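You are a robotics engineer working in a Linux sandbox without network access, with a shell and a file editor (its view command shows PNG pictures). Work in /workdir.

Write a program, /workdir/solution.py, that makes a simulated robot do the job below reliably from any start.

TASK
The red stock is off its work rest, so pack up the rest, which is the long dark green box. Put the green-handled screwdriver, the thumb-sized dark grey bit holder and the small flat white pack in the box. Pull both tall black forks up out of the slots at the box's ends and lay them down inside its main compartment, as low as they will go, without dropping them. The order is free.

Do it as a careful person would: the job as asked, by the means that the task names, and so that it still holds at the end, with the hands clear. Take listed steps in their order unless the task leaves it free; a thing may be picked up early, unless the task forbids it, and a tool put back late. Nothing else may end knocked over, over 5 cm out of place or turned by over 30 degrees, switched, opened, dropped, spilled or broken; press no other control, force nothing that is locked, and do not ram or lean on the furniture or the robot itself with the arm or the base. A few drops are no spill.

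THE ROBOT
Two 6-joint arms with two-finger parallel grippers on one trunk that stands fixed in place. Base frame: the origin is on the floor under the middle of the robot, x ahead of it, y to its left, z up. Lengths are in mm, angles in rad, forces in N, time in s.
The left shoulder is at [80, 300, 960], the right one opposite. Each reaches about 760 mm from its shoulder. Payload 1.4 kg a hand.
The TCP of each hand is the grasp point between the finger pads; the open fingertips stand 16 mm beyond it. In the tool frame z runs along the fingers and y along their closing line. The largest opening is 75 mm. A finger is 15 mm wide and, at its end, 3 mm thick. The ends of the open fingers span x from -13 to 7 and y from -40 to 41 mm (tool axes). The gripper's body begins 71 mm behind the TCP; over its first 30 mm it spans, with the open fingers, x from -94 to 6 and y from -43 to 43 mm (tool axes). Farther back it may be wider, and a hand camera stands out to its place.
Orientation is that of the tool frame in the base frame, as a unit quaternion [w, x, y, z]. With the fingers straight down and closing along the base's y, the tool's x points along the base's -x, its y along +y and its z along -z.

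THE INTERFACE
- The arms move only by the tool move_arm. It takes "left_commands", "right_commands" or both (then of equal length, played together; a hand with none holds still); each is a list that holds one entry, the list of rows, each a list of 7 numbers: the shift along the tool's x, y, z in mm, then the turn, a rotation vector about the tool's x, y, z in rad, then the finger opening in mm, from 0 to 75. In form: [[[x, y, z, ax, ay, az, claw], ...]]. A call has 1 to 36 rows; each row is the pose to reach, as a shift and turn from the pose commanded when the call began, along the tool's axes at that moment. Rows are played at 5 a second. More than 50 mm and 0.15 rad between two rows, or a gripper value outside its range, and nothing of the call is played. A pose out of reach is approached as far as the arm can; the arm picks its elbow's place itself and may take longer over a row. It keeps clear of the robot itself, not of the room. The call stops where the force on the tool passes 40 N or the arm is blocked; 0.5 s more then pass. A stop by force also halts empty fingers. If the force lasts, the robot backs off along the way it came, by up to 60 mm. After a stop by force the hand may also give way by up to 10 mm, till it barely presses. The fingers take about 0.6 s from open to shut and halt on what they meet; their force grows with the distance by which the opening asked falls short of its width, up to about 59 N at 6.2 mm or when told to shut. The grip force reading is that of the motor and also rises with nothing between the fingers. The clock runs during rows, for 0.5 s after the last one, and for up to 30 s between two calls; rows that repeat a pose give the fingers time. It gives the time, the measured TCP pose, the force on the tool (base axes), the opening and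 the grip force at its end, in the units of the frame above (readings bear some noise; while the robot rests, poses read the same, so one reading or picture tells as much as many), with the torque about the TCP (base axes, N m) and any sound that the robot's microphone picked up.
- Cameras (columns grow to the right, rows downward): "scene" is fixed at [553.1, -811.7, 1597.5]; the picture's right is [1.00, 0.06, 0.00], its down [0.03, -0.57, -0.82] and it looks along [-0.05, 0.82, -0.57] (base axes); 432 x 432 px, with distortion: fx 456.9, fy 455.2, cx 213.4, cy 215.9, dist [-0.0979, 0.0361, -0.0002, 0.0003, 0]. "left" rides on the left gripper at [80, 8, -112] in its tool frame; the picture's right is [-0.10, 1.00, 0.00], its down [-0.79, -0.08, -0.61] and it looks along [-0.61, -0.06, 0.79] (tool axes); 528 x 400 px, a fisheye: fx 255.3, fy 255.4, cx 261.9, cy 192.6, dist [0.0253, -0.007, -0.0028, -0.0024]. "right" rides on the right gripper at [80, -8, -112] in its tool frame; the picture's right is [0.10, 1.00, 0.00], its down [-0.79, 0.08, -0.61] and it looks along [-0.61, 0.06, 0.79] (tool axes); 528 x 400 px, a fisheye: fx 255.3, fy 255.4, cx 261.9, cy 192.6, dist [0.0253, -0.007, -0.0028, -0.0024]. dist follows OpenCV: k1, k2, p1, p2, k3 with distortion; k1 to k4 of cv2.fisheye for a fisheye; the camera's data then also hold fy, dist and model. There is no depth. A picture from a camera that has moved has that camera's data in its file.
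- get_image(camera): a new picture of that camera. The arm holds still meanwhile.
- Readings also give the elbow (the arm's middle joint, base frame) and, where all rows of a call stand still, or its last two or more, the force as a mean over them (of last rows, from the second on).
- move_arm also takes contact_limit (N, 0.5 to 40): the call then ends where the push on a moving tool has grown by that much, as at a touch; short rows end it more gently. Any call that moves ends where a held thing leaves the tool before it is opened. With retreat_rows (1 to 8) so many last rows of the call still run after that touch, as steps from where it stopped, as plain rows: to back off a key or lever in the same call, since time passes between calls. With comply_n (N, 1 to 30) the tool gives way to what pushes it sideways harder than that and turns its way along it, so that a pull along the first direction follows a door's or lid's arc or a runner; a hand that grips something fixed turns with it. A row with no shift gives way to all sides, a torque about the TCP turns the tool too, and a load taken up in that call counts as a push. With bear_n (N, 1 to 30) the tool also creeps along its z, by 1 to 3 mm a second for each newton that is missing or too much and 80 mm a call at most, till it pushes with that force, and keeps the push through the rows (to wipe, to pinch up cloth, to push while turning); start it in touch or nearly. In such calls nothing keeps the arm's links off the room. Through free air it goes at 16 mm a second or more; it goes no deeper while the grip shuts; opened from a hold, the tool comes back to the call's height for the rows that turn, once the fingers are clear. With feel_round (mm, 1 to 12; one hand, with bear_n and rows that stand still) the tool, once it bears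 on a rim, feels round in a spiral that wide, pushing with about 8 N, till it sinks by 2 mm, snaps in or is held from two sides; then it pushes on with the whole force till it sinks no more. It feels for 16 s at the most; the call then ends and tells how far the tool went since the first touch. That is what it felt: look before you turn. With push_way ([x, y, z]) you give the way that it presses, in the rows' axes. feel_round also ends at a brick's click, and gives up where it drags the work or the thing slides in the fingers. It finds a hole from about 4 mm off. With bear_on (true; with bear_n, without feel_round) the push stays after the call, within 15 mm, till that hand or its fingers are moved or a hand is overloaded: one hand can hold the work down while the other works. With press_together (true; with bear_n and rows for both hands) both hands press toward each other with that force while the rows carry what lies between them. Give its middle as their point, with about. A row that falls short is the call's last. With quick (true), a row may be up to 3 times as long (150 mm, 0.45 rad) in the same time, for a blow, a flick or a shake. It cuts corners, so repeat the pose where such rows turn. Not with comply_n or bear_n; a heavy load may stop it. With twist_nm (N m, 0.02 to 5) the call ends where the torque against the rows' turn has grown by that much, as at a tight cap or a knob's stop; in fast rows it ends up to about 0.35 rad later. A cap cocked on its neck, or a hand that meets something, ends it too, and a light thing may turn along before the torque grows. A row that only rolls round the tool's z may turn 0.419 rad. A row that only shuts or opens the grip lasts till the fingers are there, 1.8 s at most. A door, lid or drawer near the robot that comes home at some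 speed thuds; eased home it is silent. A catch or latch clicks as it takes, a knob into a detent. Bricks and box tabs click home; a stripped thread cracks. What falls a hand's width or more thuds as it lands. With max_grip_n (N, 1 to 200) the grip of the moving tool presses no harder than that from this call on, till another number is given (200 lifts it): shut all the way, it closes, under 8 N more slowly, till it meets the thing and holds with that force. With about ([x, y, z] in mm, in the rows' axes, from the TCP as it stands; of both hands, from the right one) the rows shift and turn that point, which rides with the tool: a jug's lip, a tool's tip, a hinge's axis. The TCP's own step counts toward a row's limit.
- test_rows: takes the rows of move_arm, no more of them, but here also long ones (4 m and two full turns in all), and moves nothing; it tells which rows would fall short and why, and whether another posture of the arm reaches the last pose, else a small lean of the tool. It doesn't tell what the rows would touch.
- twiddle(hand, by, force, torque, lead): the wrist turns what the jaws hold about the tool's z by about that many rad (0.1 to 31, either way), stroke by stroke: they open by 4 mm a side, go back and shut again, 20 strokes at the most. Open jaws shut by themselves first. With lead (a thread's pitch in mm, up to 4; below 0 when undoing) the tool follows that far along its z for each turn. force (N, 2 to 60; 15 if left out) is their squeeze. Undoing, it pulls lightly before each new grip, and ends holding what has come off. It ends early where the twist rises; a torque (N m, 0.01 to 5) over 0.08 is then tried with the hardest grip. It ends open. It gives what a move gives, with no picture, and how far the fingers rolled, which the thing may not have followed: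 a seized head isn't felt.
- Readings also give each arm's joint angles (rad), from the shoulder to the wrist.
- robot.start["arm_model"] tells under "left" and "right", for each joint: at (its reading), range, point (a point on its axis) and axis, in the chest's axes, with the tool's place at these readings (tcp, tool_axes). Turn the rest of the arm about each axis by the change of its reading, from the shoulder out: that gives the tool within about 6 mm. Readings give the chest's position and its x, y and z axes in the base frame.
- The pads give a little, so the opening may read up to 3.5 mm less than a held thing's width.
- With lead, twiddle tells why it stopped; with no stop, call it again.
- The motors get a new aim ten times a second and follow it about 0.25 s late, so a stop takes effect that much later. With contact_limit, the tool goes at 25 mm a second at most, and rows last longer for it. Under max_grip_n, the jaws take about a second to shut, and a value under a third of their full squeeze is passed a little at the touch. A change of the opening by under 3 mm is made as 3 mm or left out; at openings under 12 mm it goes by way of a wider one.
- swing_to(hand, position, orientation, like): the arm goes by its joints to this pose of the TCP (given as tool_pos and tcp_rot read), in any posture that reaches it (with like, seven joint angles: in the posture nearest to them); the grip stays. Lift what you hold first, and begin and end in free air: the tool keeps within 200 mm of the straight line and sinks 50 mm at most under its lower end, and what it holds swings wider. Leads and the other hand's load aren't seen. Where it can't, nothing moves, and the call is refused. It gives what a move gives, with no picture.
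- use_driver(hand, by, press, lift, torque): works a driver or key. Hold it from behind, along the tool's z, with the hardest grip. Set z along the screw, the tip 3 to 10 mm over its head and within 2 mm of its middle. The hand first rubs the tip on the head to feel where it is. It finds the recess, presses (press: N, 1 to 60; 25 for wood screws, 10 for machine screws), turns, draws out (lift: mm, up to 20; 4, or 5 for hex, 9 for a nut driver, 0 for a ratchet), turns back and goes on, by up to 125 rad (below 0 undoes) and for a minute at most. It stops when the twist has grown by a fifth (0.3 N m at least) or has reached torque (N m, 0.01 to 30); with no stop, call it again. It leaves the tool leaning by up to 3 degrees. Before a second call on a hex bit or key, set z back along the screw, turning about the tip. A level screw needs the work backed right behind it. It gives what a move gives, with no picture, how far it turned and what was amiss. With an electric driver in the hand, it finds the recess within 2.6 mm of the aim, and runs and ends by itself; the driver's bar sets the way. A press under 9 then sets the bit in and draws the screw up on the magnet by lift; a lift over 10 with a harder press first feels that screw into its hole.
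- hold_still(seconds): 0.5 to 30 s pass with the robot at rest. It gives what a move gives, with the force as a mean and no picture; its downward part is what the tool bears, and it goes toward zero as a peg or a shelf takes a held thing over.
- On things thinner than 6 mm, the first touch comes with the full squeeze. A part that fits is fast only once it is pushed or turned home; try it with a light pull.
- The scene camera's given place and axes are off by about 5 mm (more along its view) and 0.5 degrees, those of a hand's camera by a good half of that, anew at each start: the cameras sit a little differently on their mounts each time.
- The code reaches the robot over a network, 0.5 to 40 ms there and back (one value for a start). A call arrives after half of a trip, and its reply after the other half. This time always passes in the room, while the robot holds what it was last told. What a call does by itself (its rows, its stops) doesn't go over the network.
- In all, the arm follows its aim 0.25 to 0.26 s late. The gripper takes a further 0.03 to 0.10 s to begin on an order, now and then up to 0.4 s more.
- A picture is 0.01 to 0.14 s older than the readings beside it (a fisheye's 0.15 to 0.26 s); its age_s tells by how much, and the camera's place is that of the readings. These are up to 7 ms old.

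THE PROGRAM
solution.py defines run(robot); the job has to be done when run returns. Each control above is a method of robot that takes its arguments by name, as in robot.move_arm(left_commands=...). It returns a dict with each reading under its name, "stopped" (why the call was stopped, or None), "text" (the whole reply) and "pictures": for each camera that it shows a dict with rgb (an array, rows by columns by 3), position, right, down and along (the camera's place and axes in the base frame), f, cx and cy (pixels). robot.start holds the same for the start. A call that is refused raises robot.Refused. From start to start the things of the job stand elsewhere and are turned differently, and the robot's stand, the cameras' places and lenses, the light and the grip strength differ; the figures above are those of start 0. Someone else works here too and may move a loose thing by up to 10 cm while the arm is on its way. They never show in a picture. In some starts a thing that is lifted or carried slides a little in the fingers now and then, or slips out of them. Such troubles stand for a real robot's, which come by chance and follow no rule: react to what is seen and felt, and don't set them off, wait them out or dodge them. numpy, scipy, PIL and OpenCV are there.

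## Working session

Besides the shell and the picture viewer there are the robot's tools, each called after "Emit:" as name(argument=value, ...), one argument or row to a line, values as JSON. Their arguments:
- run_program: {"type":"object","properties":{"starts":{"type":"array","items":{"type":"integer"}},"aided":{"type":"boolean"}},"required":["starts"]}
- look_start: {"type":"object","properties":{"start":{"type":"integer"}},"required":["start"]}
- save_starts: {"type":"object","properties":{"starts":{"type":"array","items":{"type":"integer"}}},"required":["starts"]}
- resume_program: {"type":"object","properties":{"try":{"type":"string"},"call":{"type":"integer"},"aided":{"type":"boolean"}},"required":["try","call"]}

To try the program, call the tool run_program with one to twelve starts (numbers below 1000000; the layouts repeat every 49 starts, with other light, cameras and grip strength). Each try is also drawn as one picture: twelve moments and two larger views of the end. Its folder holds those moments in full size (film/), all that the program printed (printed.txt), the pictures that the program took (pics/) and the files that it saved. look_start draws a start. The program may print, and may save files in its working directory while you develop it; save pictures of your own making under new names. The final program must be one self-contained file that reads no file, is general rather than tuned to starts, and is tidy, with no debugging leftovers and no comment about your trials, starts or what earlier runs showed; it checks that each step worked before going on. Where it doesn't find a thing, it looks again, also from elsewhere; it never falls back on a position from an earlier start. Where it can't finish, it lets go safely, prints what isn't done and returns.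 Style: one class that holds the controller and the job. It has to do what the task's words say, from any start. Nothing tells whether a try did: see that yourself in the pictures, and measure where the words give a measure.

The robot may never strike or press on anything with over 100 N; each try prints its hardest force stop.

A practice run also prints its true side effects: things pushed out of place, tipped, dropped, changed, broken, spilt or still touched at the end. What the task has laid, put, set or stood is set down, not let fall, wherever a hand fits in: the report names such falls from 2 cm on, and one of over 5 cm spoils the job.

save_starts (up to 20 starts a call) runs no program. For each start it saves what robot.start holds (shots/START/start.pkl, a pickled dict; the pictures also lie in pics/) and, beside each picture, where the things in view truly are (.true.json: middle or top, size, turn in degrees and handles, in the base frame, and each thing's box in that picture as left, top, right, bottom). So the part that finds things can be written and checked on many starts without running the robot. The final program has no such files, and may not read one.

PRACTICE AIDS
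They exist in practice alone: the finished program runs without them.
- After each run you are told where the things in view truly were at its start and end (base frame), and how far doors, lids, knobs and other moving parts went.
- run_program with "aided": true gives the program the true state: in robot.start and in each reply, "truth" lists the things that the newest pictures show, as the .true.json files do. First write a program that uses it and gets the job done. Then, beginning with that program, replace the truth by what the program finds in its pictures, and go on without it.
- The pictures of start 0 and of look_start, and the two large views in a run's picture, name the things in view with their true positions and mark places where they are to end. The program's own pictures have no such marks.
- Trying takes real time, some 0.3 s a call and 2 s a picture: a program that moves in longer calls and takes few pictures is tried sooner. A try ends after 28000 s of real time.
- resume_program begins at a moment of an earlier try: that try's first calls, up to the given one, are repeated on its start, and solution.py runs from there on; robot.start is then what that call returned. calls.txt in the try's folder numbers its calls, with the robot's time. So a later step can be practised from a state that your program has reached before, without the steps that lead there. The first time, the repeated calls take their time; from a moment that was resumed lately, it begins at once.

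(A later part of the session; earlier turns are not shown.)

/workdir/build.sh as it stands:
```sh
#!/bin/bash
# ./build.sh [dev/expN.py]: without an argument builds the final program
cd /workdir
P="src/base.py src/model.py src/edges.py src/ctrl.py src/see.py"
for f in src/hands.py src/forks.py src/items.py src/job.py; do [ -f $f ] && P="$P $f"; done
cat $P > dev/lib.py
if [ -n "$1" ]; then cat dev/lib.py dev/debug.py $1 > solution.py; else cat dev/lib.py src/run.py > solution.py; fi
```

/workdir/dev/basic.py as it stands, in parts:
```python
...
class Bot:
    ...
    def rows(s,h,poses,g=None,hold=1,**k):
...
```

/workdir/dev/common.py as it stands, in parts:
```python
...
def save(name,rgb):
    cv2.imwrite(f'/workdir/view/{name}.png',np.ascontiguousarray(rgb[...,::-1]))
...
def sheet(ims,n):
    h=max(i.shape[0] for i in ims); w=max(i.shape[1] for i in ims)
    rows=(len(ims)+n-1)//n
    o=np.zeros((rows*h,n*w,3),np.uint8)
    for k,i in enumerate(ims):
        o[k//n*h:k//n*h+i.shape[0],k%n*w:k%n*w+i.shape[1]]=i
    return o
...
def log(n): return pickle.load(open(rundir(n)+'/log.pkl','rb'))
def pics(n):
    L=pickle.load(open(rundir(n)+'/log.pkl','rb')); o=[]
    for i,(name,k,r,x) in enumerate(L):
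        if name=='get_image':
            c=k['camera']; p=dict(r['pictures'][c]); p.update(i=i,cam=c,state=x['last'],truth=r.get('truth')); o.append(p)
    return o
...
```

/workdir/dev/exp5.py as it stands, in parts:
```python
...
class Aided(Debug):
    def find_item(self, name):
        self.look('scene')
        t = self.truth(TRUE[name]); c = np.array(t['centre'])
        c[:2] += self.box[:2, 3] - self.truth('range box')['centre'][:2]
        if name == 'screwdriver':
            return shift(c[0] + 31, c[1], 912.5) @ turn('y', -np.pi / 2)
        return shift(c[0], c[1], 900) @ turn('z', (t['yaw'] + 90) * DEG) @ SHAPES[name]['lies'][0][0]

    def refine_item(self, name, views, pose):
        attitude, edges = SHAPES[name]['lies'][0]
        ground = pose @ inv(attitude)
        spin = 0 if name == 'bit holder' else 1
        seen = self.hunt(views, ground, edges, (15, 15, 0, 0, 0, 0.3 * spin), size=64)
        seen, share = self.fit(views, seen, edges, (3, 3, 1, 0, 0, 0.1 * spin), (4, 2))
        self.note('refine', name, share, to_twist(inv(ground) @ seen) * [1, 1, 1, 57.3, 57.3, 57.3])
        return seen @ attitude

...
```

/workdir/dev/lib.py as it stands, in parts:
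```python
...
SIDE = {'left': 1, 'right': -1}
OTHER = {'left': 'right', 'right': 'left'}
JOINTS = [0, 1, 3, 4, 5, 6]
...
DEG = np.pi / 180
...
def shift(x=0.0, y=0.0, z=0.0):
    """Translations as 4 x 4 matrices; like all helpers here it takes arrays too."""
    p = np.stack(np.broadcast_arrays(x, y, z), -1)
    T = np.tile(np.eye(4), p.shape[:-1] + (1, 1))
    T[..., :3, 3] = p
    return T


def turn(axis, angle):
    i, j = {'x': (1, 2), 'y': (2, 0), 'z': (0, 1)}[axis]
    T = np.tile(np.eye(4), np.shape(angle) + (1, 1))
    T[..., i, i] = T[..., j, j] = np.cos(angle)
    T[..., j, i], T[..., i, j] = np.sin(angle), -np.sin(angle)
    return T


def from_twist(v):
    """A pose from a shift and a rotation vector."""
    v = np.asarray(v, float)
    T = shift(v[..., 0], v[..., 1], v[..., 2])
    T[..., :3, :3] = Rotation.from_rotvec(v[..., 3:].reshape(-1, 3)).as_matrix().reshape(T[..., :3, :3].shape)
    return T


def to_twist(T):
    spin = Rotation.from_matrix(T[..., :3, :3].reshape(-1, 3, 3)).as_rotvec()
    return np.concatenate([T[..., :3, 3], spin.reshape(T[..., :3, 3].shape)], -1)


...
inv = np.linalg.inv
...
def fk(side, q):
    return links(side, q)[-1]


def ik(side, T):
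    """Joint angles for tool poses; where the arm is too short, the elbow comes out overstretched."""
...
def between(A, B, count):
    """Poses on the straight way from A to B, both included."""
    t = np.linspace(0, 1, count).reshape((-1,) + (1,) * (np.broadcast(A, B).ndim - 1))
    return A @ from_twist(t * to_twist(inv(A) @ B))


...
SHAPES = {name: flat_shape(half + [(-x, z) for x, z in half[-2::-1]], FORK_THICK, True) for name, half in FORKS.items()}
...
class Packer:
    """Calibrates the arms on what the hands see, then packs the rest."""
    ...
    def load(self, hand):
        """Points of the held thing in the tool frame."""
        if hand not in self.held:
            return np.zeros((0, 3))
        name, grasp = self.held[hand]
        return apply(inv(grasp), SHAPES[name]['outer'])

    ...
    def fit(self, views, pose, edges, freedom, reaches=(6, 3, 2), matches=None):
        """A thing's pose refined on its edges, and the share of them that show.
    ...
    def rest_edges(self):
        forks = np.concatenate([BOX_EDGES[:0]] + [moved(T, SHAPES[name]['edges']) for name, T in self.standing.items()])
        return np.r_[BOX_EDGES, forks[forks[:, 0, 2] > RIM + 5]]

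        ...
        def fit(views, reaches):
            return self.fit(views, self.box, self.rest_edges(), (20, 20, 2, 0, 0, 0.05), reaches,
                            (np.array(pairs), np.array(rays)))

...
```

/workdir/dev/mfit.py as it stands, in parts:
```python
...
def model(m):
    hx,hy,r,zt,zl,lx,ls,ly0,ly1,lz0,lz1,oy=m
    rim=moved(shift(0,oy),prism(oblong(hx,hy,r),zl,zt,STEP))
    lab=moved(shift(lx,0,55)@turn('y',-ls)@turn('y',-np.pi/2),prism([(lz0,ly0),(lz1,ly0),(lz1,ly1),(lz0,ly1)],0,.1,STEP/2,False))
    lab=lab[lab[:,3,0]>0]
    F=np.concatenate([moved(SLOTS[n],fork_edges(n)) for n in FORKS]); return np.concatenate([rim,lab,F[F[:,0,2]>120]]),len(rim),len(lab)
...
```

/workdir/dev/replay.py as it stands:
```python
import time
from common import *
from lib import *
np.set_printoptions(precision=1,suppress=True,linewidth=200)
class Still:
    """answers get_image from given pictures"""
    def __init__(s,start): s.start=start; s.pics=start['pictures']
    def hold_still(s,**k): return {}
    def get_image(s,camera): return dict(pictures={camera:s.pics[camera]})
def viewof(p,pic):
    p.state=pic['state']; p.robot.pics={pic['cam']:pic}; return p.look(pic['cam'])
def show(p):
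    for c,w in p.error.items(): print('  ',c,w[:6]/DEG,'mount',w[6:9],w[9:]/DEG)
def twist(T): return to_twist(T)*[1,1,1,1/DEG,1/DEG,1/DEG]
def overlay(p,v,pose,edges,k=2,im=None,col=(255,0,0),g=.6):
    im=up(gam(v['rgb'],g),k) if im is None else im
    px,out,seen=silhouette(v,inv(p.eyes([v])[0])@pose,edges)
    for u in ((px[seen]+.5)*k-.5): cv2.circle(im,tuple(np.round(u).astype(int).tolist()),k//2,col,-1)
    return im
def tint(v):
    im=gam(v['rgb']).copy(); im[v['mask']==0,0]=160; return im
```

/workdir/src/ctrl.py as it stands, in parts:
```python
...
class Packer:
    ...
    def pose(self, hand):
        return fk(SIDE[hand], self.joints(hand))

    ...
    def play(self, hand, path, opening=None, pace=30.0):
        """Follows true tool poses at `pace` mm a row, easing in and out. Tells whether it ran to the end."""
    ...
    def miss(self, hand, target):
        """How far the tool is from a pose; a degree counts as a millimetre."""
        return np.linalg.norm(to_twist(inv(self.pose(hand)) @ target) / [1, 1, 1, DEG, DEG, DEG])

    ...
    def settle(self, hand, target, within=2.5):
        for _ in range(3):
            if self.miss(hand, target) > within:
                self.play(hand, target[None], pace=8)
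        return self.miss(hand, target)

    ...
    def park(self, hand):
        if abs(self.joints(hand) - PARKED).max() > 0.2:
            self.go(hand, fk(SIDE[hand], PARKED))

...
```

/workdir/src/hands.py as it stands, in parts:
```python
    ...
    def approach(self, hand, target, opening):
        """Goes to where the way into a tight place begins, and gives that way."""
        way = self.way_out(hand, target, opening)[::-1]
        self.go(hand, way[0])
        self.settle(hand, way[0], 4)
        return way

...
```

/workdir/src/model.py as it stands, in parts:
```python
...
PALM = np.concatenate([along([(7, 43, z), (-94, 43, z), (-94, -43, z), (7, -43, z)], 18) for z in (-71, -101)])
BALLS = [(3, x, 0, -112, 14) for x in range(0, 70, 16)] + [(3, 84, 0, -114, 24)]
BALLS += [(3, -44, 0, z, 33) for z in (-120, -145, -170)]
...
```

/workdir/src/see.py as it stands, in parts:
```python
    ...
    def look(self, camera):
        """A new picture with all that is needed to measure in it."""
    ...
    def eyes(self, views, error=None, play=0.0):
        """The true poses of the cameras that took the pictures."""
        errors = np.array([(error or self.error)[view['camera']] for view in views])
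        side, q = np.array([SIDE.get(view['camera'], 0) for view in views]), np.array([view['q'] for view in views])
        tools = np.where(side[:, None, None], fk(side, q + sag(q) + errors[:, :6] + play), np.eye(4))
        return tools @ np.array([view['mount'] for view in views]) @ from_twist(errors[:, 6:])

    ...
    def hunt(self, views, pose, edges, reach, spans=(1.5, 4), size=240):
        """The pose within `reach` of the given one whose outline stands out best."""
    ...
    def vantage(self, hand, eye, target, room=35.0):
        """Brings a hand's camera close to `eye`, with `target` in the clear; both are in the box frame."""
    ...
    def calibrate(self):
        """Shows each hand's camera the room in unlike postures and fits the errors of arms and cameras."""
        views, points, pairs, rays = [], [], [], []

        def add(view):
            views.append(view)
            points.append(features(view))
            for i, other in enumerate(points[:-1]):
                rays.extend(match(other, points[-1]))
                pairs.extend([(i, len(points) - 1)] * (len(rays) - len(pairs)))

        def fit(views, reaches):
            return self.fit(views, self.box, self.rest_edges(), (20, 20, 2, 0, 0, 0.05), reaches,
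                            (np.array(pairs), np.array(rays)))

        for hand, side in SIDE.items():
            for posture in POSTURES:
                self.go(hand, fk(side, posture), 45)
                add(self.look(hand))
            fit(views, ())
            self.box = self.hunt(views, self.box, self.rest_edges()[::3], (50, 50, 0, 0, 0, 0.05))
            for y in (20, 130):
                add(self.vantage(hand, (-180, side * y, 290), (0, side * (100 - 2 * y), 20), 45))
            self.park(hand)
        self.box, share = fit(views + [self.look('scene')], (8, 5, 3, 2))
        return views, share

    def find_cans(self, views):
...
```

View /workdir/view/a.png

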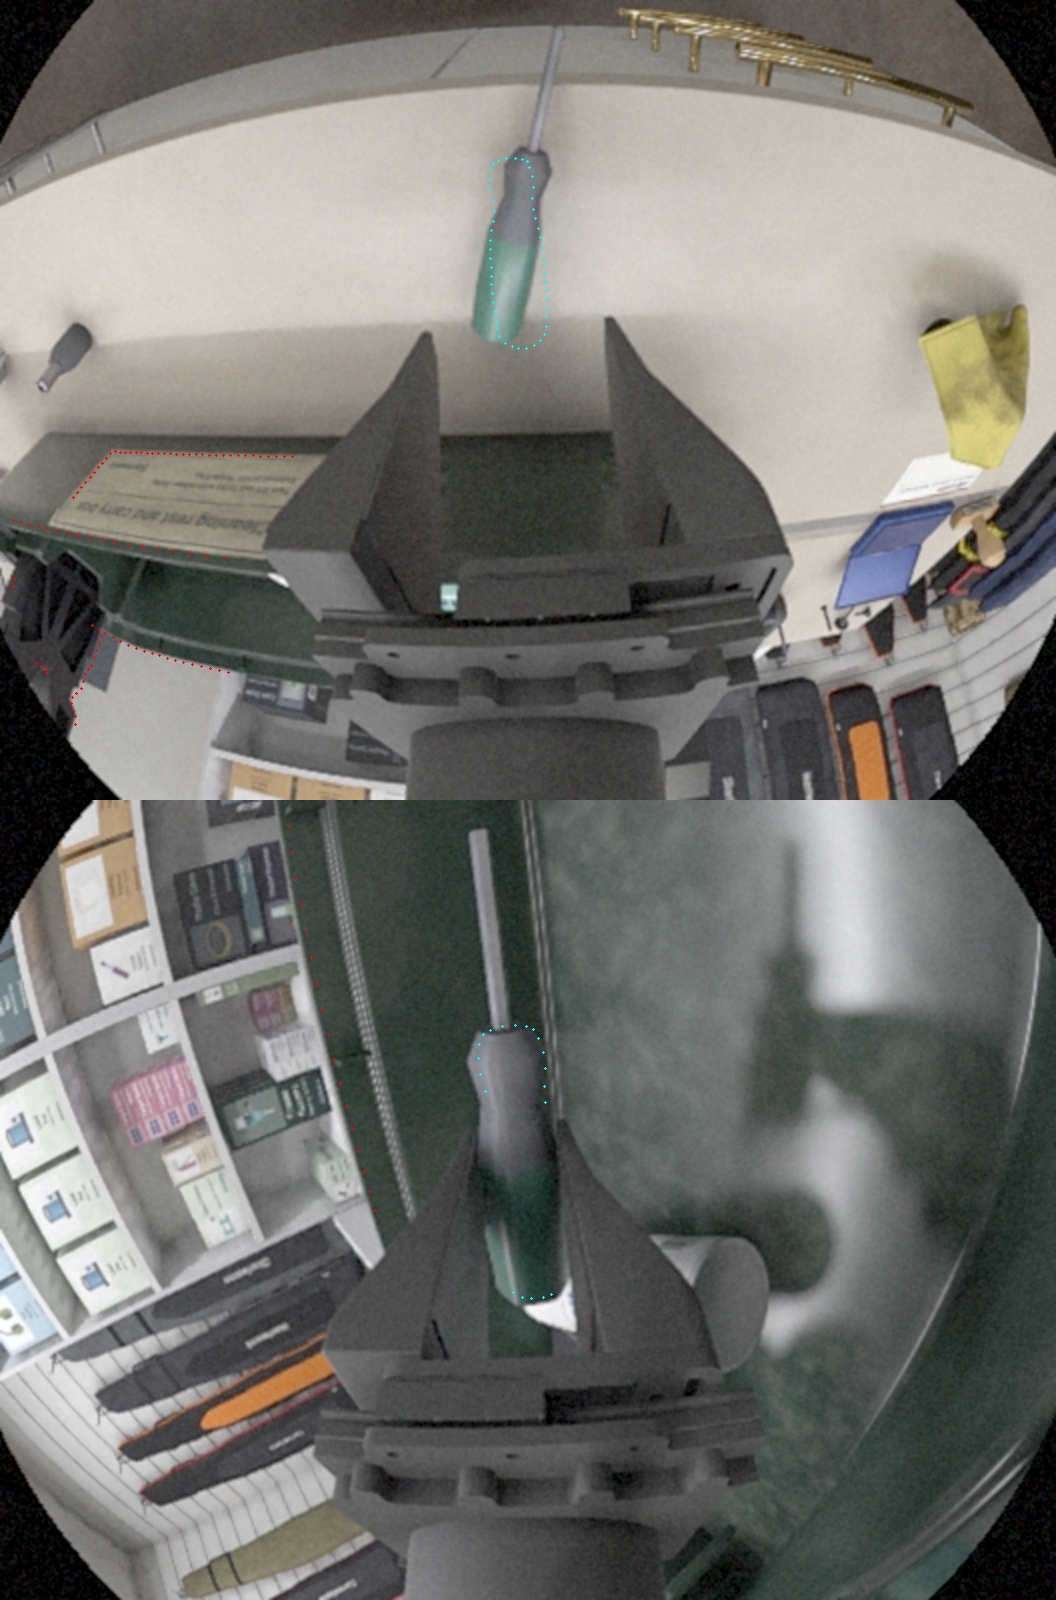

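```bash
cd /workdir; cat > dev/t30.py <<'E'
from t26 import *
L=log(13); d,T=load(14); p=Packer(Still(d)); ims=[]
for pic in pics(13):
    if pic['cam']!='scene': continue
    x=L[55][3]; p.error=x['error']; p.box=x['box']; show(p)
    v=viewof(p,pic); im=overlay(p,v,p.box,p.rest_edges(),3)
    B,s=p.fit([v],p.box,p.rest_edges(),(5,5,0,0,0,.01)); print(pic['i'],s,twist(inv(p.box)@B))
    B,s=p.fit([v],p.box,p.rest_edges(),(5,5,0,0,0,.01),(3,2)); print(pic['i'],s,twist(inv(p.box)@B))
    ims.append(im[280:1150,580:1150])
save('a',sheet(ims[-2:],2))
E
cd dev; python3 t30.py
```

```text
   left [ 1.5 -0.3  1.4  0.2  0.4 -6.8] mount [ 1.2  0.1 -4.4] [-0.3  0.1  0. ]
   right [-0.8  0.1  1.2  2.9  0.5 -0.8] mount [0.6 2.5 2.1] [-0.3  0.1  0. ]
   scene [0. 0. 0. 0. 0. 0.] mount [-1.4  0.1  3. ] [ 0.1 -0.2  0.7]
1 0.45288753799392095 [ 1.   7.9 -0.   0.   0.   0.3]
1 0.41033434650455924 [ 0.8  2.9 -0.   0.   0.   0.2]
   left [ 1.5 -0.3  1.4  0.2  0.4 -6.8] mount [ 1.2  0.1 -4.4] [-0.3  0.1  0. ]
   right [-0.8  0.1  1.2  2.9  0.5 -0.8] mount [0.6 2.5 2.1] [-0.3  0.1  0. ]
   scene [0. 0. 0. 0. 0. 0.] mount [-1.4  0.1  3. ] [ 0.1 -0.2  0.7]
50 0.43465045592705165 [ 0.9  7.9 -0.   0.  -0.   0.3]
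50 0.42249240121580545 [ 0.8  2.6 -0.   0.   0.   0.2]
   left [ 1.5 -0.3  1.4  0.2  0.4 -6.8] mount [ 1.2  0.1 -4.4] [-0.3  0.1  0. ]
   right [-0.8  0.1  1.2  2.9  0.5 -0.8] mount [0.6 2.5 2.1] [-0.3  0.1  0. ]
   scene [0. 0. 0. 0. 0. 0.] mount [-1.4  0.1  3. ] [ 0.1 -0.2  0.7]
51 0.4133738601823708 [0.8 8.7 0.  0.  0.  0.3]
51 0.4376899696048632 [ 0.6  3.7 -0.   0.  -0.   0.2]
   left [ 1.5 -0.3  1.4  0.2  0.4 -6.8] mount [ 1.2  0.1 -4.4] [-0.3  0.1  0. ]
   right [-0.8  0.1  1.2  2.9  0.5 -0.8] mount [0.6 2.5 2.1] [-0.3  0.1  0. ]
   scene [0. 0. 0. 0. 0. 0.] mount [-1.4  0.1  3. ] [ 0.1 -0.2  0.7]
76 0.44285714285714284 [0.8 8.5 0.  0.  0.  0.3]
76 0.3806228373702422 [ 0.6  3.6 -0.   0.   0.   0.2]
```

View /workdir/view/a.png

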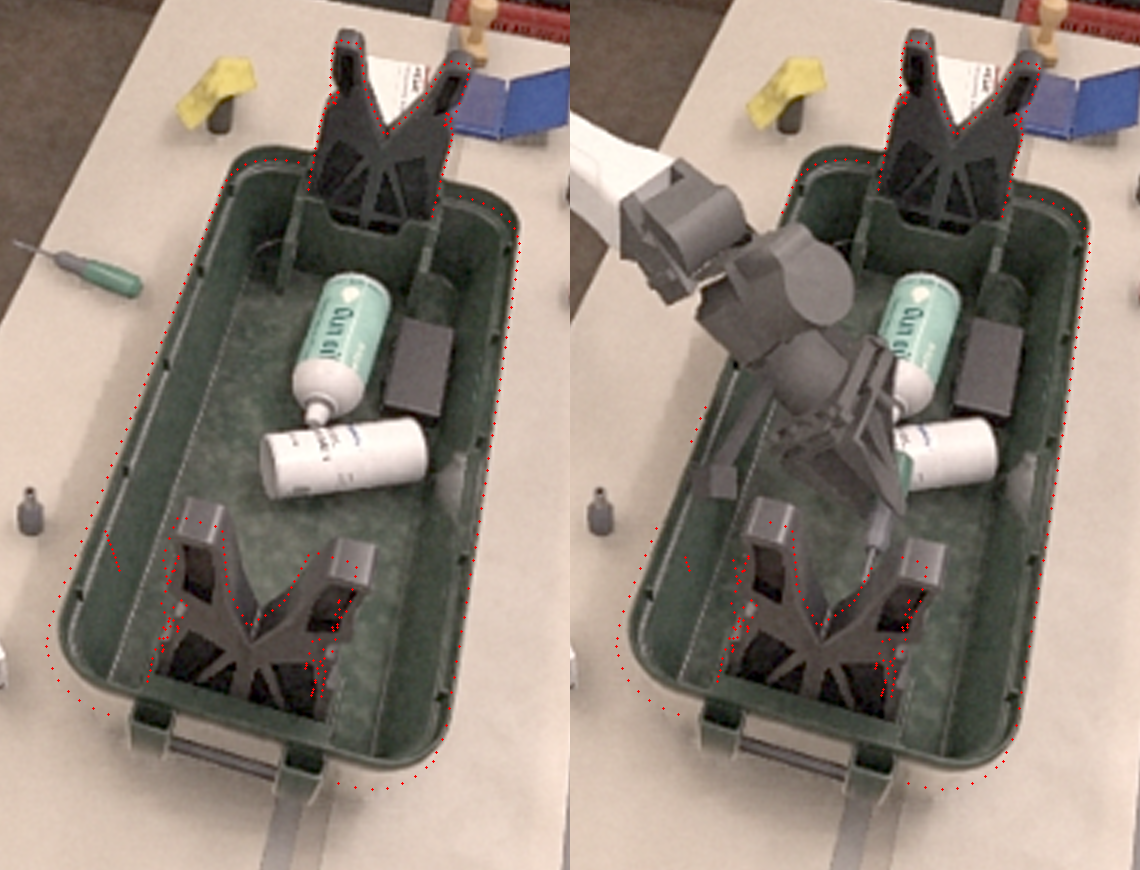

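```bash
cd /workdir; cat > dev/t31.py <<'E'
from replay import *
import sys
np.set_printoptions(precision=2,suppress=True,linewidth=200)
def lags(run):
    L=log(run); cmd={h:fk(SIDE[h],np.array(L[0][2][h+'_joint angles'])[JOINTS]) for h in SIDE}; out=[]
    prev={h:(ik(SIDE[h],cmd[h]),)*2 for h in SIDE}
    for i,(name,k,r,x) in enumerate(L):
        if name!='move_arm': continue
        h='left' if 'left_commands' in k else 'right'; rows=np.array(k[h+'_commands'][0])
        path=ik(SIDE[h],cmd[h]@from_twist(rows[:,:6])); cmd[h]=cmd[h]@from_twist(rows[-1,:6]); qc=path[-1]; q=np.array(r[h+'_joint angles'])[JOINTS]
        out.append((i,h,len(rows),(qc-prev[h][0])/DEG,(q-prev[h][1])/DEG,(qc-q)/DEG,q/DEG)); prev[h]=qc,q
    return out
if __name__=='__main__':
    for i,h,n,dc,dq,lag,q in lags(sys.argv[1]):
        if int(sys.argv[2])<=i<=int(sys.argv[3]): print(i,h[0],n,'dcmd',dc[:4],'dq',dq[:4],'lag',lag)
E
cd dev; python3 t31.py 13 52 75; python3 t31.py 12 52 75
```

```text
52 l 3 dcmd [0. 0. 0. 0.] dq [ 0.   -0.34  0.23  0.23] lag [ 0.01  0.08 -0.2   0.41  0.16  0.15]
53 l 11 dcmd [ 26.85  53.44 -21.73   3.26] dq [ 26.59  52.71 -21.14   3.38] lag [ 0.27  0.81 -0.79  0.29  0.07  0.26]
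56 l 15 dcmd [ 1.39  0.73  2.19 -1.39] dq [ 1.55  1.09  1.2  -0.92] lag [ 0.12  0.45  0.19 -0.18 -0.18 -0.31]
57 l 4 dcmd [ 0.16  1.38  1.25 -0.88] dq [ 0.17  1.15  1.43 -0.97] lag [ 0.1   0.69  0.01 -0.09  0.36  0.13]
58 l 3 dcmd [-0.13  1.22  1.03 -1.12] dq [ 0.    0.97  1.32 -1.43] lag [-0.03  0.93 -0.28  0.22  0.3   0.03]
59 l 3 dcmd [-0.26  1.26  1.16 -0.97] dq [-0.17  1.49  0.57 -0.46] lag [-0.12  0.7   0.31 -0.29 -0.21 -0.45]
60 l 3 dcmd [-0.01  1.01  1.47 -1.33] dq [ 0.    0.92  1.6  -1.43] lag [-0.13  0.79  0.18 -0.19 -0.03 -0.31]
61 l 4 dcmd [ 0.52  2.78 -1.76  1.22] dq [ 0.29  2.92 -1.09  0.8 ] lag [ 0.11  0.65 -0.49  0.23  0.37 -0.36]
62 l 3 dcmd [ 0.45  1.16  1.16 -2.24] dq [ 0.4   1.09  0.4  -1.72] lag [ 0.16  0.72  0.27 -0.29  0.4  -0.41]
63 l 3 dcmd [0. 0. 0. 0.] dq [ 0.11  0.4   0.06 -0.06] lag [ 0.05  0.32  0.21 -0.23  0.34 -0.36]
64 l 6 dcmd [ 0.53 -5.51  4.38 -3.23] dq [ 0.29 -3.9   4.01 -3.09] lag [ 0.29 -1.3   0.58 -0.37  0.83  0.51]
65 l 4 dcmd [ 0.34 -4.21  2.59 -1.  ] dq [ 0.57 -4.13  2.52 -1.15] lag [ 0.06 -1.38  0.65 -0.22  0.41  0.25]
66 l 4 dcmd [-0.51 -2.65  0.93 -0.06] dq [-0.29 -2.58  1.09 -0.17] lag [-0.16 -1.45  0.49 -0.11 -0.07 -0.27]
67 l 4 dcmd [-0.32 -0.97 -2.05  2.16] dq [-0.29 -1.43 -0.97  1.6 ] lag [-0.19 -0.99 -0.59  0.44 -0.16 -0.39]
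68 l 4 dcmd [-0.05  0.35 -2.99  2.64] dq [-0.23  0.   -2.81  2.69] lag [-0.01 -0.63 -0.77  0.39  0.04 -0.25]
69 l 4 dcmd [-0.18  0.21 -2.83  2.45] dq [-0.06  0.   -3.04  2.52] lag [-0.14 -0.42 -0.57  0.31  0.19 -0.01]
70 l 3 dcmd [-0.14 -0.82 -2.04  1.74] dq [-0.23 -0.29 -1.89  1.66] lag [-0.05 -0.96 -0.72  0.39  0.35 -0.03]
71 l 25 dcmd [ 20.62  34.49 -35.74 -43.54] dq [ 20.4   34.32 -38.1  -40.91] lag [ 0.17 -0.78  1.65 -2.23  0.33  0.36]
72 l 3 dcmd [-0.05 -0.76  2.45 -2.15] dq [-0.11 -0.29  4.13 -3.38] lag [ 0.23 -1.26 -0.03 -1.01  0.06  0.49]
73 l 3 dcmd [ 0.09 -0.4  -1.18  0.98] dq [ 0.11 -0.52 -1.43  1.03] lag [ 0.21 -1.14  0.22 -1.06  0.02  0.62]
52 l 23 dcmd [ 55.95  74.37 -35.25 -40.08] dq [ 55.69  72.99 -34.89 -40.11] lag [ 0.28  1.34 -0.56  0.38  0.31  0.44]
53 l 5 dcmd [-1.52  2.91 -2.44 -1.46] dq [-1.09  3.21 -2.01 -1.66] lag [-0.16  1.04 -1.    0.58 -0.24 -0.3 ]
54 l 4 dcmd [-1.31  3.29 -3.71  0.19] dq [-1.2   3.61 -4.13  0.52] lag [-0.27  0.73 -0.58  0.25 -0.3  -0.45]
55 l 4 dcmd [-1.25  3.75 -4.25 -0.42] dq [-1.32  4.01 -5.1   0.06] lag [-0.2   0.47  0.27 -0.22 -0.37 -0.59]
56 l 4 dcmd [-1.09  4.26 -4.56  0.75] dq [-0.97  3.61 -3.9   0.  ] lag [-0.31  1.11 -0.39  0.53 -0.32 -0.45]
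57 l 2 dcmd [-0.06 -0.47 -0.17  0.4 ] dq [-0.11  0.4  -0.52 -0.29] lag [-0.26  0.24 -0.04  1.22 -0.26 -0.15]
58 l 2 dcmd [ 0.11 -0.62  0.5   0.7 ] dq [ 0.   -0.11  0.11  0.11] lag [-0.14 -0.26  0.34  1.8  -0.19 -0.02]
59 l 2 dcmd [ 0.11 -0.48  0.16  0.62] dq [ 0.   -0.4   0.4   0.29] lag [-0.03 -0.34  0.1   2.13 -0.18  0.01]
60 l 4 dcmd [-0.75 -3.11  5.95 -3.47] dq [-0.29 -2.69  4.81 -1.6 ] lag [-0.49 -0.76  1.24  0.27 -0.51 -0.61]
61 l 4 dcmd [-0.65 -2.97  5.74 -3.78] dq [-0.57 -3.04  5.67 -3.5 ] lag [-0.57 -0.69  1.31 -0.02 -0.35 -0.66]
62 l 4 dcmd [-0.56 -2.29  4.39 -2.5 ] dq [-0.52 -2.18  3.9  -2.52] lag [-0.61 -0.79  1.8   0.   -0.08 -0.62]
63 l 3 dcmd [-0.04 -0.17  0.64 -0.06] dq [-0.11 -0.57  1.2  -0.97] lag [-0.54 -0.39  1.24  0.92  0.37 -0.52]
64 l 3 dcmd [ 0.15  0.75 -0.45  0.85] dq [0.11 0.   0.23 0.17] lag [-0.5   0.36  0.56  1.6   0.57 -0.41]
66 l 4 dcmd [-0.6  -2.5   3.44 -1.85] dq [-0.63 -2.01  3.21 -1.78] lag [-0.47 -0.14  0.8   1.52  0.36 -0.56]
67 l 4 dcmd [-0.5  -1.56  2.81 -1.31] dq [-0.4  -1.72  2.98 -1.89] lag [-0.57  0.02  0.63  2.1  -0.08 -0.79]
68 l 4 dcmd [ 0.1   0.83 -0.27  0.76] dq [-0.06  0.11 -0.17  0.52] lag [-0.41  0.73  0.53  2.34 -0.19 -0.86]
69 l 3 dcmd [0.2  0.32 0.01 0.28] dq [ 0.    0.   -0.11  0.29] lag [-0.21  1.05  0.65  2.34 -0.15 -0.64]
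70 l 3 dcmd [ 0.11  0.31  0.26 -0.02] dq [ 0.06  0.    0.17 -0.52] lag [-0.17  1.36  0.74  2.83 -0.05 -0.39]
74 l 4 dcmd [ 0.94  3.63 -6.1   3.63] dq [ 0.92  3.21 -5.5   3.61] lag [-0.15  1.78  0.14  2.85  0.18 -0.25]
75 l 6 dcmd [ 1.51 -4.6   3.95  1.16] dq [ 1.09 -2.12  3.21  1.72] lag [ 0.27 -0.71  0.87  2.3   0.65  0.16]
```

```bash
cd /workdir; python3 - <<'E'
s=open('src/see.py').read()
s=s.replace('''        self.box, share = fit(views + [self.look('scene')], (8, 5, 3, 2))
        return views, share
''','''        self.box, share = fit(views, (8, 5, 3, 2))
        scene, edges = self.look('scene'), self.rest_edges()
        seen = self.hunt([scene], self.box, edges[::2], (50, 50, 0, 0, 0, 0.06))
        seen, _ = self.fit([scene], seen, edges, (10, 10, 6, 0.01, 0.01, 0.03), (4, 3, 2))
        self.error['scene'][6:] = to_twist(inv(scene['mount']) @ self.box @ inv(seen) @ self.eyes([scene])[0])
        return views, share
''')
open('src/see.py','w').write(s)
s=open('src/model.py').read()
s=s.replace("BALLS = [(3, x, 0, -112, 14) for x in range(0, 70, 16)] + [(3, 84, 0, -114, 24)]","BALLS = [(3, x, 0, -114, 13) for x in range(0, 70, 16)] + [(3, 85, 0, -117, 21)]")
open('src/model.py','w').write(s)
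s=open('src/ctrl.py').read()
s=s.replace('''            if self.miss(hand, target) > within:
                self.play(hand, target[None], pace=8)
''','''            if self.miss(hand, target) > within:
                self.play(hand, between(self.pose(hand), target, 4)[2:3], pace=8)
''')
open('src/ctrl.py','w').write(s)
s=open('src/hands.py').read()
s=s.replace("        self.settle(hand, way[0], 4)\n","")
open('src/hands.py','w').write(s)
s=open('dev/exp5.py').read()
s=s.replace("(15, 15, 0, 0, 0, 0.3 * spin)","(15, 15, 0, 0, 0, 0.5 * spin)")
s=s.replace('''        if name == 'screwdriver':
            return shift(c[0] + 31, c[1], 912.5) @ turn('y', -np.pi / 2)
        return shift(c[0], c[1], 900) @ turn('z', (t['yaw'] + 90) * DEG) @ SHAPES[name]['lies'][0][0]
''','''        x, y, _ = (inv(self.box) @ shift(*c))[:3, 3]
        hand = 'left' if c[1] > 0 else 'right'
        self.park(OTHER[hand])
        views = [self.vantage(hand, (-300, y + k, 260), (-220, y, 0)) for k in (-70, 70)]
        if name == 'screwdriver':
            return self.refine_item(name, views, shift(c[0] + 31, c[1], 912.5) @ turn('z', np.pi) @ turn('y', np.pi / 2))
        return self.refine_item(name, views, shift(c[0], c[1], 900) @ turn('z', (t['yaw'] + 90) * DEG) @ SHAPES[name]['lies'][0][0])
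''')
open('dev/exp5.py','w').write(s)
E
./build.sh dev/exp5.py
```

```text
(no output)
```

Emit:
run_program(
  starts=[14,11],
  aided=true,
)

```text
start 14: the program ran to its end; ended at 518 s after 239 calls; force stops 0; side effects: patch pack is still touched; picture: runs/014_start14/film.png
truly, at the start (base frame, mm): green hex driver middle [421.0, 286.0, 911.0], turned -90.0 degrees; green range box middle [680.0, 110.0, 957.0], turned -90.0 degrees; grey bit holder middle [479.0, -9.0, 926.0], turned 80.0 degrees; white patch pack middle [493.0, -143.0, 925.0], turned 45.0 degrees; narrow rest fork middle [678.0, -150.0, 1065.0], turned -90.0 degrees; wide rest fork middle [678.0, 363.0, 1059.0], turned -90.0 degrees; yellow rag middle [490.0, 565.0, 946.0], its own corners [[479.0, 496.0, 933.0], [476.0, 615.0, 902.0], [509.0, 614.0, 901.0], [538.0, 538.0, 972.0]], 42% lying open; bore solvent bottle middle [500.0, 550.0, 940.0], turned -90.0 degrees; top tool unit drawer middle [612.0, 515.0, 779.0], slid to 0.0 (shut 0.0, open 475.0); job card middle [672.0, 680.0, 900.0], its own corners [[631.0, 741.0, 900.0], [637.0, 615.0, 900.0], [713.0, 619.0, 900.0], [707.0, 745.0, 900.0]], 100% lying open; right counter cupboard door middle [414.0, -382.0, 511.0], turned to 0.0 degrees (shut 0.0, open 108.0); steel parts tray middle [700.0, -370.0, 909.0], turned -94.0 degrees; second tool unit drawer middle [612.0, 515.0, 635.0], slid to 0.0 (shut 0.0, open 475.0)
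truly, at the end (base frame, mm): green range box middle [680.0, 110.0, 957.0], turned -90.0 degrees; grey bit holder middle [479.0, -9.0, 926.0], turned 80.0 degrees; white patch pack middle [632.0, -57.0, 973.0], turned 100.0 degrees; narrow rest fork middle [732.0, -7.0, 982.0], turned 72.0 degrees; wide rest fork middle [698.0, -2.0, 954.0], turned -108.0 degrees; white degreaser can middle [698.0, 109.0, 938.0], turned -64.0 degrees; degreaser cap middle [745.0, 131.0, 938.0], turned -64.0 degrees; gun oil spray can middle [684.0, 226.0, 943.0], turned -3.0 degrees; steel parts tray middle [700.0, -370.0, 909.0], turned -94.0 degrees; flat black jag case middle [756.0, 242.0, 923.0], turned -90.0 degrees; yellow rag middle [490.0, 565.0, 946.0], its own corners [[479.0, 496.0, 933.0], [476.0, 615.0, 902.0], [509.0, 614.0, 901.0], [538.0, 538.0, 972.0]], 42% lying open; bore solvent bottle middle [500.0, 550.0, 940.0], turned -90.0 degrees; narrow yellow duster middle [1008.0, -83.0, 925.0], its own corners [[996.0, -7.0, 909.0], [978.0, -146.0, 901.0], [1023.0, -159.0, 935.0], [1044.0, -32.0, 911.0]], 73% lying open; black brush case middle [1030.0, -100.0, 917.0], turned -90.0 degrees; hex key middle [850.0, -400.0, 902.0], turned -90.0 degrees
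truly, parts that move: top tool unit drawer slides from 0 (shut) to 475 (open) mm: 0 at the start, 0 to 0 on the way, 0 at the end; right counter cupboard door turns from 0 (shut) to 108 (open) degrees: 0 at the start, 0 to 0 on the way, 0 at the end; second tool unit drawer slides from 0 (shut) to 475 (open) mm: 0 at the start, 0 to 0 on the way, 0 at the end; oil spray button slides from 0 (shut) to 3 (open) mm: -0 at the start, -0 to -0 on the way, -0 at the end
75.  63. 126.  72.] F [-2.0, -1.5, -0.3] w 13.1 26.6  
220  603s r n 4 at [-200.5 -246.1   49.5] q [ 29.  31.  74.  64. 125.  71.] F [0.5, -0.5, -2.9] w 13.1 26.4  
221  605s r n 5 at [-202.6 -243.7   68.8] q [ 30.  30.  71.  67. 125.  71.] F [0.8, -0.3, -2.0] w 13.1 26.5  
222  607s r n 3 at [-204.4 -240.    79.6] q [ 30.  29.  70.  69. 125.  72.] F [2.3, 0.8, -1.7] w 13.1 26.3  
223  609s r n 3 at [-207.9 -238.8   93.2] q [ 31.  29.  67.  73. 125.  72.] F [-2.9, -3.2, -3.2] w 13.1 26.3  
224  610s r n 3 at [-211.7 -236.6  102.6] q [ 31.  29.  64.  75. 125.  72.] F [-3.9, -2.9, -3.2] w 13.1 26.2  
225  612s r n 3 at [-213.7 -234.3  112. ] q [ 31.  30.  61.  78. 125.  72.] F [-3.4, -3.5, -2.6] w 13.1 26.9  
226  614s r n 4 at [-216.5 -232.5  120.7] q [ 32.  30.  59.  80. 125.  73.] F [-4.5, -5.4, -4.7] w 13.1 26.5  
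227  627s r n 12 at [ -81.  -188.5  150. ] q [20. 41. 43. 50. 87. 18.] F [-5.5, -1.2, -2.1] w 13.1 26.5  
228  628s hold_still {'seconds': 0.7}
229  629s get_image {'camera': 'right'}
230  630s get_image {'camera': 'scene'}
   # check box 0.6157407407407407 [-0.1  0.2 -0.   0.   0.  -0. ]
231  632s r n 5 at [ -78.3 -186.9  125.8] q [20. 42. 47. 47. 86. 19.] F [-2.4, -1.6, -1.0] w 13.1 26.8  
232  634s r n 3 at [ -80.4 -183.7  118.9] q [20. 42. 47. 47. 86. 19.] F [9.5, 2.4, 5.4] w 13.1 26.0  
233  637s r n 4 at [ -80.8 -182.4  109.5] q [20. 43. 47. 47. 86. 18.] F [-2.5, -1.2, 0.9] w 13.1 26.2  
234  640s r n 4 at [ -77.6 -180.4   94.7] q [20. 46. 44. 49. 87. 19.] F [-7.7, -3.7, -1.2] w 13.1 25.9  
235  642s r n 4 at [ -74.7 -178.3   90.6] q [21. 48. 40. 51. 89. 19.] F [-7.7, -4.0, -1.2] w 13.1 27.2  
236  645s r n 5 at [ -67.5 -174.6   89.1] q [21. 50. 38. 51. 90. 18.] F [-4.3, -3.0, 3.7] w 13.1 26.8  
237  648s r n 5 at [ -61.9 -170.8   88.4] q [21. 53. 34. 52. 88. 18.] F [-9.6, -4.8, 3.7] w 13.1 26.3  
238  652s r n 5 at [ -60.3 -171.8   87.1] q [21. 53. 34. 52. 87. 18.] F [-2.5, -2.6, 8.4] w 13.1 26.4  
239  655s r n 5 at [ -60.8 -171.4   85.1] q [21. 53. 35. 51. 87. 18.] F [0.0, -2.5, 13.3] w 13.1 25.8  
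Traceback (most recent call last):
  File "solution.py", line 1265, in run
    p.pack_item('pack')
    ~~~~~~~~~~~^^^^^^^^
  File "solution.py", line 1142, in pack_item
    self.lower(hand, self.box @ plan['rest'] @ plan['grasp'])
    ~~~~~~~~~~^^^^^^^^^^^^^^^^^^^^^^^^^^^^^^^^^^^^^^^^^^^^^^^
  File "solution.py", line 891, in lower
    raise Trouble('something is in the way in the box')
<run_path>.Trouble: something is in the way in the box

start 11: the program ran to its end; ended at 244 s after 103 calls; force stops 0; side effects: none; picture: runs/014_start11/film.png
truly, at the start (base frame, mm): green hex driver middle [421.0, 86.0, 911.0], turned -90.0 degrees; green range box middle [680.0, -90.0, 957.0], turned -90.0 degrees; grey bit holder middle [444.0, 8.0, 926.0], turned 32.0 degrees; white patch pack middle [416.0, -195.0, 925.0], turned 172.0 degrees; narrow rest fork middle [678.0, -350.0, 1065.0], turned -90.0 degrees; wide rest fork middle [678.0, 163.0, 1059.0], turned -90.0 degrees; yellow rag middle [490.0, 365.0, 946.0], its own corners [[479.0, 296.0, 933.0], [476.0, 415.0, 902.0], [509.0, 414.0, 901.0], [538.0, 338.0, 972.0]], 42% lying open; bore solvent bottle middle [500.0, 350.0, 940.0], turned -90.0 degrees; top tool unit drawer middle [612.0, 315.0, 779.0], slid to 0.0 (shut 0.0, open 475.0); second tool unit drawer middle [612.0, 315.0, 635.0], slid to 0.0 (shut 0.0, open 475.0); left counter cupboard door middle [414.0, -186.0, 511.0], turned to 0.0 degrees (shut 0.0, open 108.0); job card middle [672.0, 480.0, 900.0], its own corners [[631.0, 541.0, 900.0], [637.0, 415.0, 900.0], [713.0, 419.0, 900.0], [707.0, 545.0, 900.0]], 100% lying open; white degreaser can middle [698.0, -93.0, 938.0], turned -64.0 degrees
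truly, at the end (base frame, mm): green hex driver middle [706.0, -164.0, 923.0], turned -118.0 degrees; green range box middle [680.0, -90.0, 957.0], turned -90.0 degrees; grey bit holder middle [444.0, 8.0, 926.0], turned 32.0 degrees; white patch pack middle [416.0, -195.0, 925.0], turned 172.0 degrees; narrow rest fork middle [678.0, -350.0, 1065.0], turned -90.0 degrees; wide rest fork middle [678.0, 163.0, 1059.0], turned -90.0 degrees; white degreaser can middle [698.0, -93.0, 938.0], turned -64.0 degrees; degreaser cap middle [745.0, -70.0, 938.0], turned -64.0 degrees; oil spray button middle [680.0, -54.0, 942.0], slid to -0.0 (shut 0.0, open 3.0); gun oil spray can middle [684.0, 26.0, 942.0], turned -3.0 degrees; flat black jag case middle [756.0, 41.0, 923.0], turned -90.0 degrees; narrow yellow duster middle [1008.0, -283.0, 925.0], its own corners [[996.0, -207.0, 909.0], [978.0, -346.0, 901.0], [1023.0, -359.0, 935.0], [1044.0, -232.0, 911.0]], 73% lying open; yellow rag middle [490.0, 365.0, 946.0], its own corners [[479.0, 296.0, 933.0], [476.0, 415.0, 902.0], [509.0, 414.0, 901.0], [538.0, 338.0, 972.0]], 42% lying open; black brush case middle [1030.0, -300.0, 917.0], turned -90.0 degrees; bore solvent bottle middle [500.0, 350.0, 940.0], turned -90.0 degrees; crumpled foil wad middle [1050.0, -100.0, 928.0], turned -90.0 degrees
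truly, parts that move: top tool unit drawer slides from 0 (shut) to 475 (open) mm: 0 at the start, 0 to 0 on the way, 0 at the end; second tool unit drawer slides from 0 (shut) to 475 (open) mm: 0 at the start, 0 to 0 on the way, 0 at the end; left counter cupboard door turns from 0 (shut) to 108 (open) degrees: 0 at the start, 0 to 0 on the way, 0 at the end; oil spray button slides from 0 (shut) to 3 (open) mm: -0 at the start, -0 to -0 on the way, -0 at the end
  233s r n 2 at [  32.8 -113.8   50.9] q [  12.   62.   32.   48.   90. -114.] F [-5.7, -1.2, -1.1] w 27.5 0.0  
 94  235s r n 3 at [  33.1 -112.9   49.4] q [  12.   62.   32.   48.   90. -114.] F [2.0, -0.9, 0.3] w 39.4 0.0  
 95  237s r n 4 at [  25.2 -114.5   48.7] q [  12.   59.   37.   47.   90. -114.] F [8.5, 2.3, 1.8] w 39.4 0.0  
 96  243s r n 5 at [  26.3 -123.6   54.9] q [  12.   59.   38.   46.   93. -112.] F [-0.9, -0.8, -2.3] w 39.4 0.0  
 97  244s r n 4 at [  29.3 -127.5   71. ] q [  12.   58.   37.   46.   95. -113.] F [6.0, 0.4, 0.7] w 39.4 0.0  
 98  245s r n 3 at [  33.3 -128.6   81.7] q [  12.   58.   36.   45.   96. -113.] F [-3.3, -0.5, -1.4] w 39.4 0.1  
 99  245s r n 3 at [  34.5 -125.1   93.4] q [  13.   57.   36.   44.   97. -112.] F [6.6, 1.4, 0.1] w 39.4 0.1  
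100  246s r n 3 at [  31.1 -123.7   98.5] q [  13.   57.   36.   45.   97. -113.] F [4.0, -0.3, -1.1] w 39.4 0.1  
101  246s hold_still {'seconds': 0.7}
102  247s get_image {'camera': 'right'}
103  248s get_image {'camera': 'scene'}
   = green hex driver     [ 26. -74.  23.] {'yaw': -118.0, 'tilt': 92, 'foot_top_z': [904.0, 942.0]}
   = green range box      [680. -90. 957.] {'yaw': -90.0, 'tilt': 0, 'foot_top_z': [900.0, 1015.0]}
   = grey bit holder      [-236.   98.   26.] {'yaw': 32.0, 'tilt': 0, 'foot_top_z': [900.0, 952.0]}
   = white patch pack     [-264. -105.   25.] {'yaw': 172.0, 'tilt': 0, 'foot_top_z': [900.0, 950.0]}
   = white degreaser can  [18. -3. 38.] {'yaw': -64.0, 'tilt': 90, 'foot_top_z': [902.0, 973.0]}
   = degreaser cap        [65. 20. 38.] {'yaw': -64.0, 'tilt': 90, 'foot_top_z': [902.0, 974.0]}
   = oil spray button     [ 0. 36. 42.] {'now': -0.0}
   = gun oil spray can    [  4. 116.  42.] {'yaw': -3.0, 'tilt': 90, 'foot_top_z': [907.0, 977.0]}
   = crumpled foil wad    [370. -10.  28.] {'yaw': -90.0, 'tilt': 0, 'foot_top_z': [900.0, 956.0]}
Traceback (most recent call last):
  File "solution.py", line 1264, in run
    p.pack_fork(name)
    ~~~~~~~~~~~^^^^^^
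  File "solution.py", line 1061, in pack_fork
    self.park(OTHER[hand])
    ~~~~~~~~~^^^^^^^^^^^^^
  File "solution.py", line 595, in park
    self.go(hand, fk(SIDE[hand], PARKED))
    ~~~~~~~^^^^^^^^^^^^^^^^^^^^^^^^^^^^^^
  File "solution.py", line 581, in go
    way = self.route(hand, self.joints(hand), ik(SIDE[hand], target), room)
  File "solution.py", line 693, in route
    raise Trouble(f'there is no free way for the {hand} arm')
<run_path>.Trouble: there is no free way for the right arm
```

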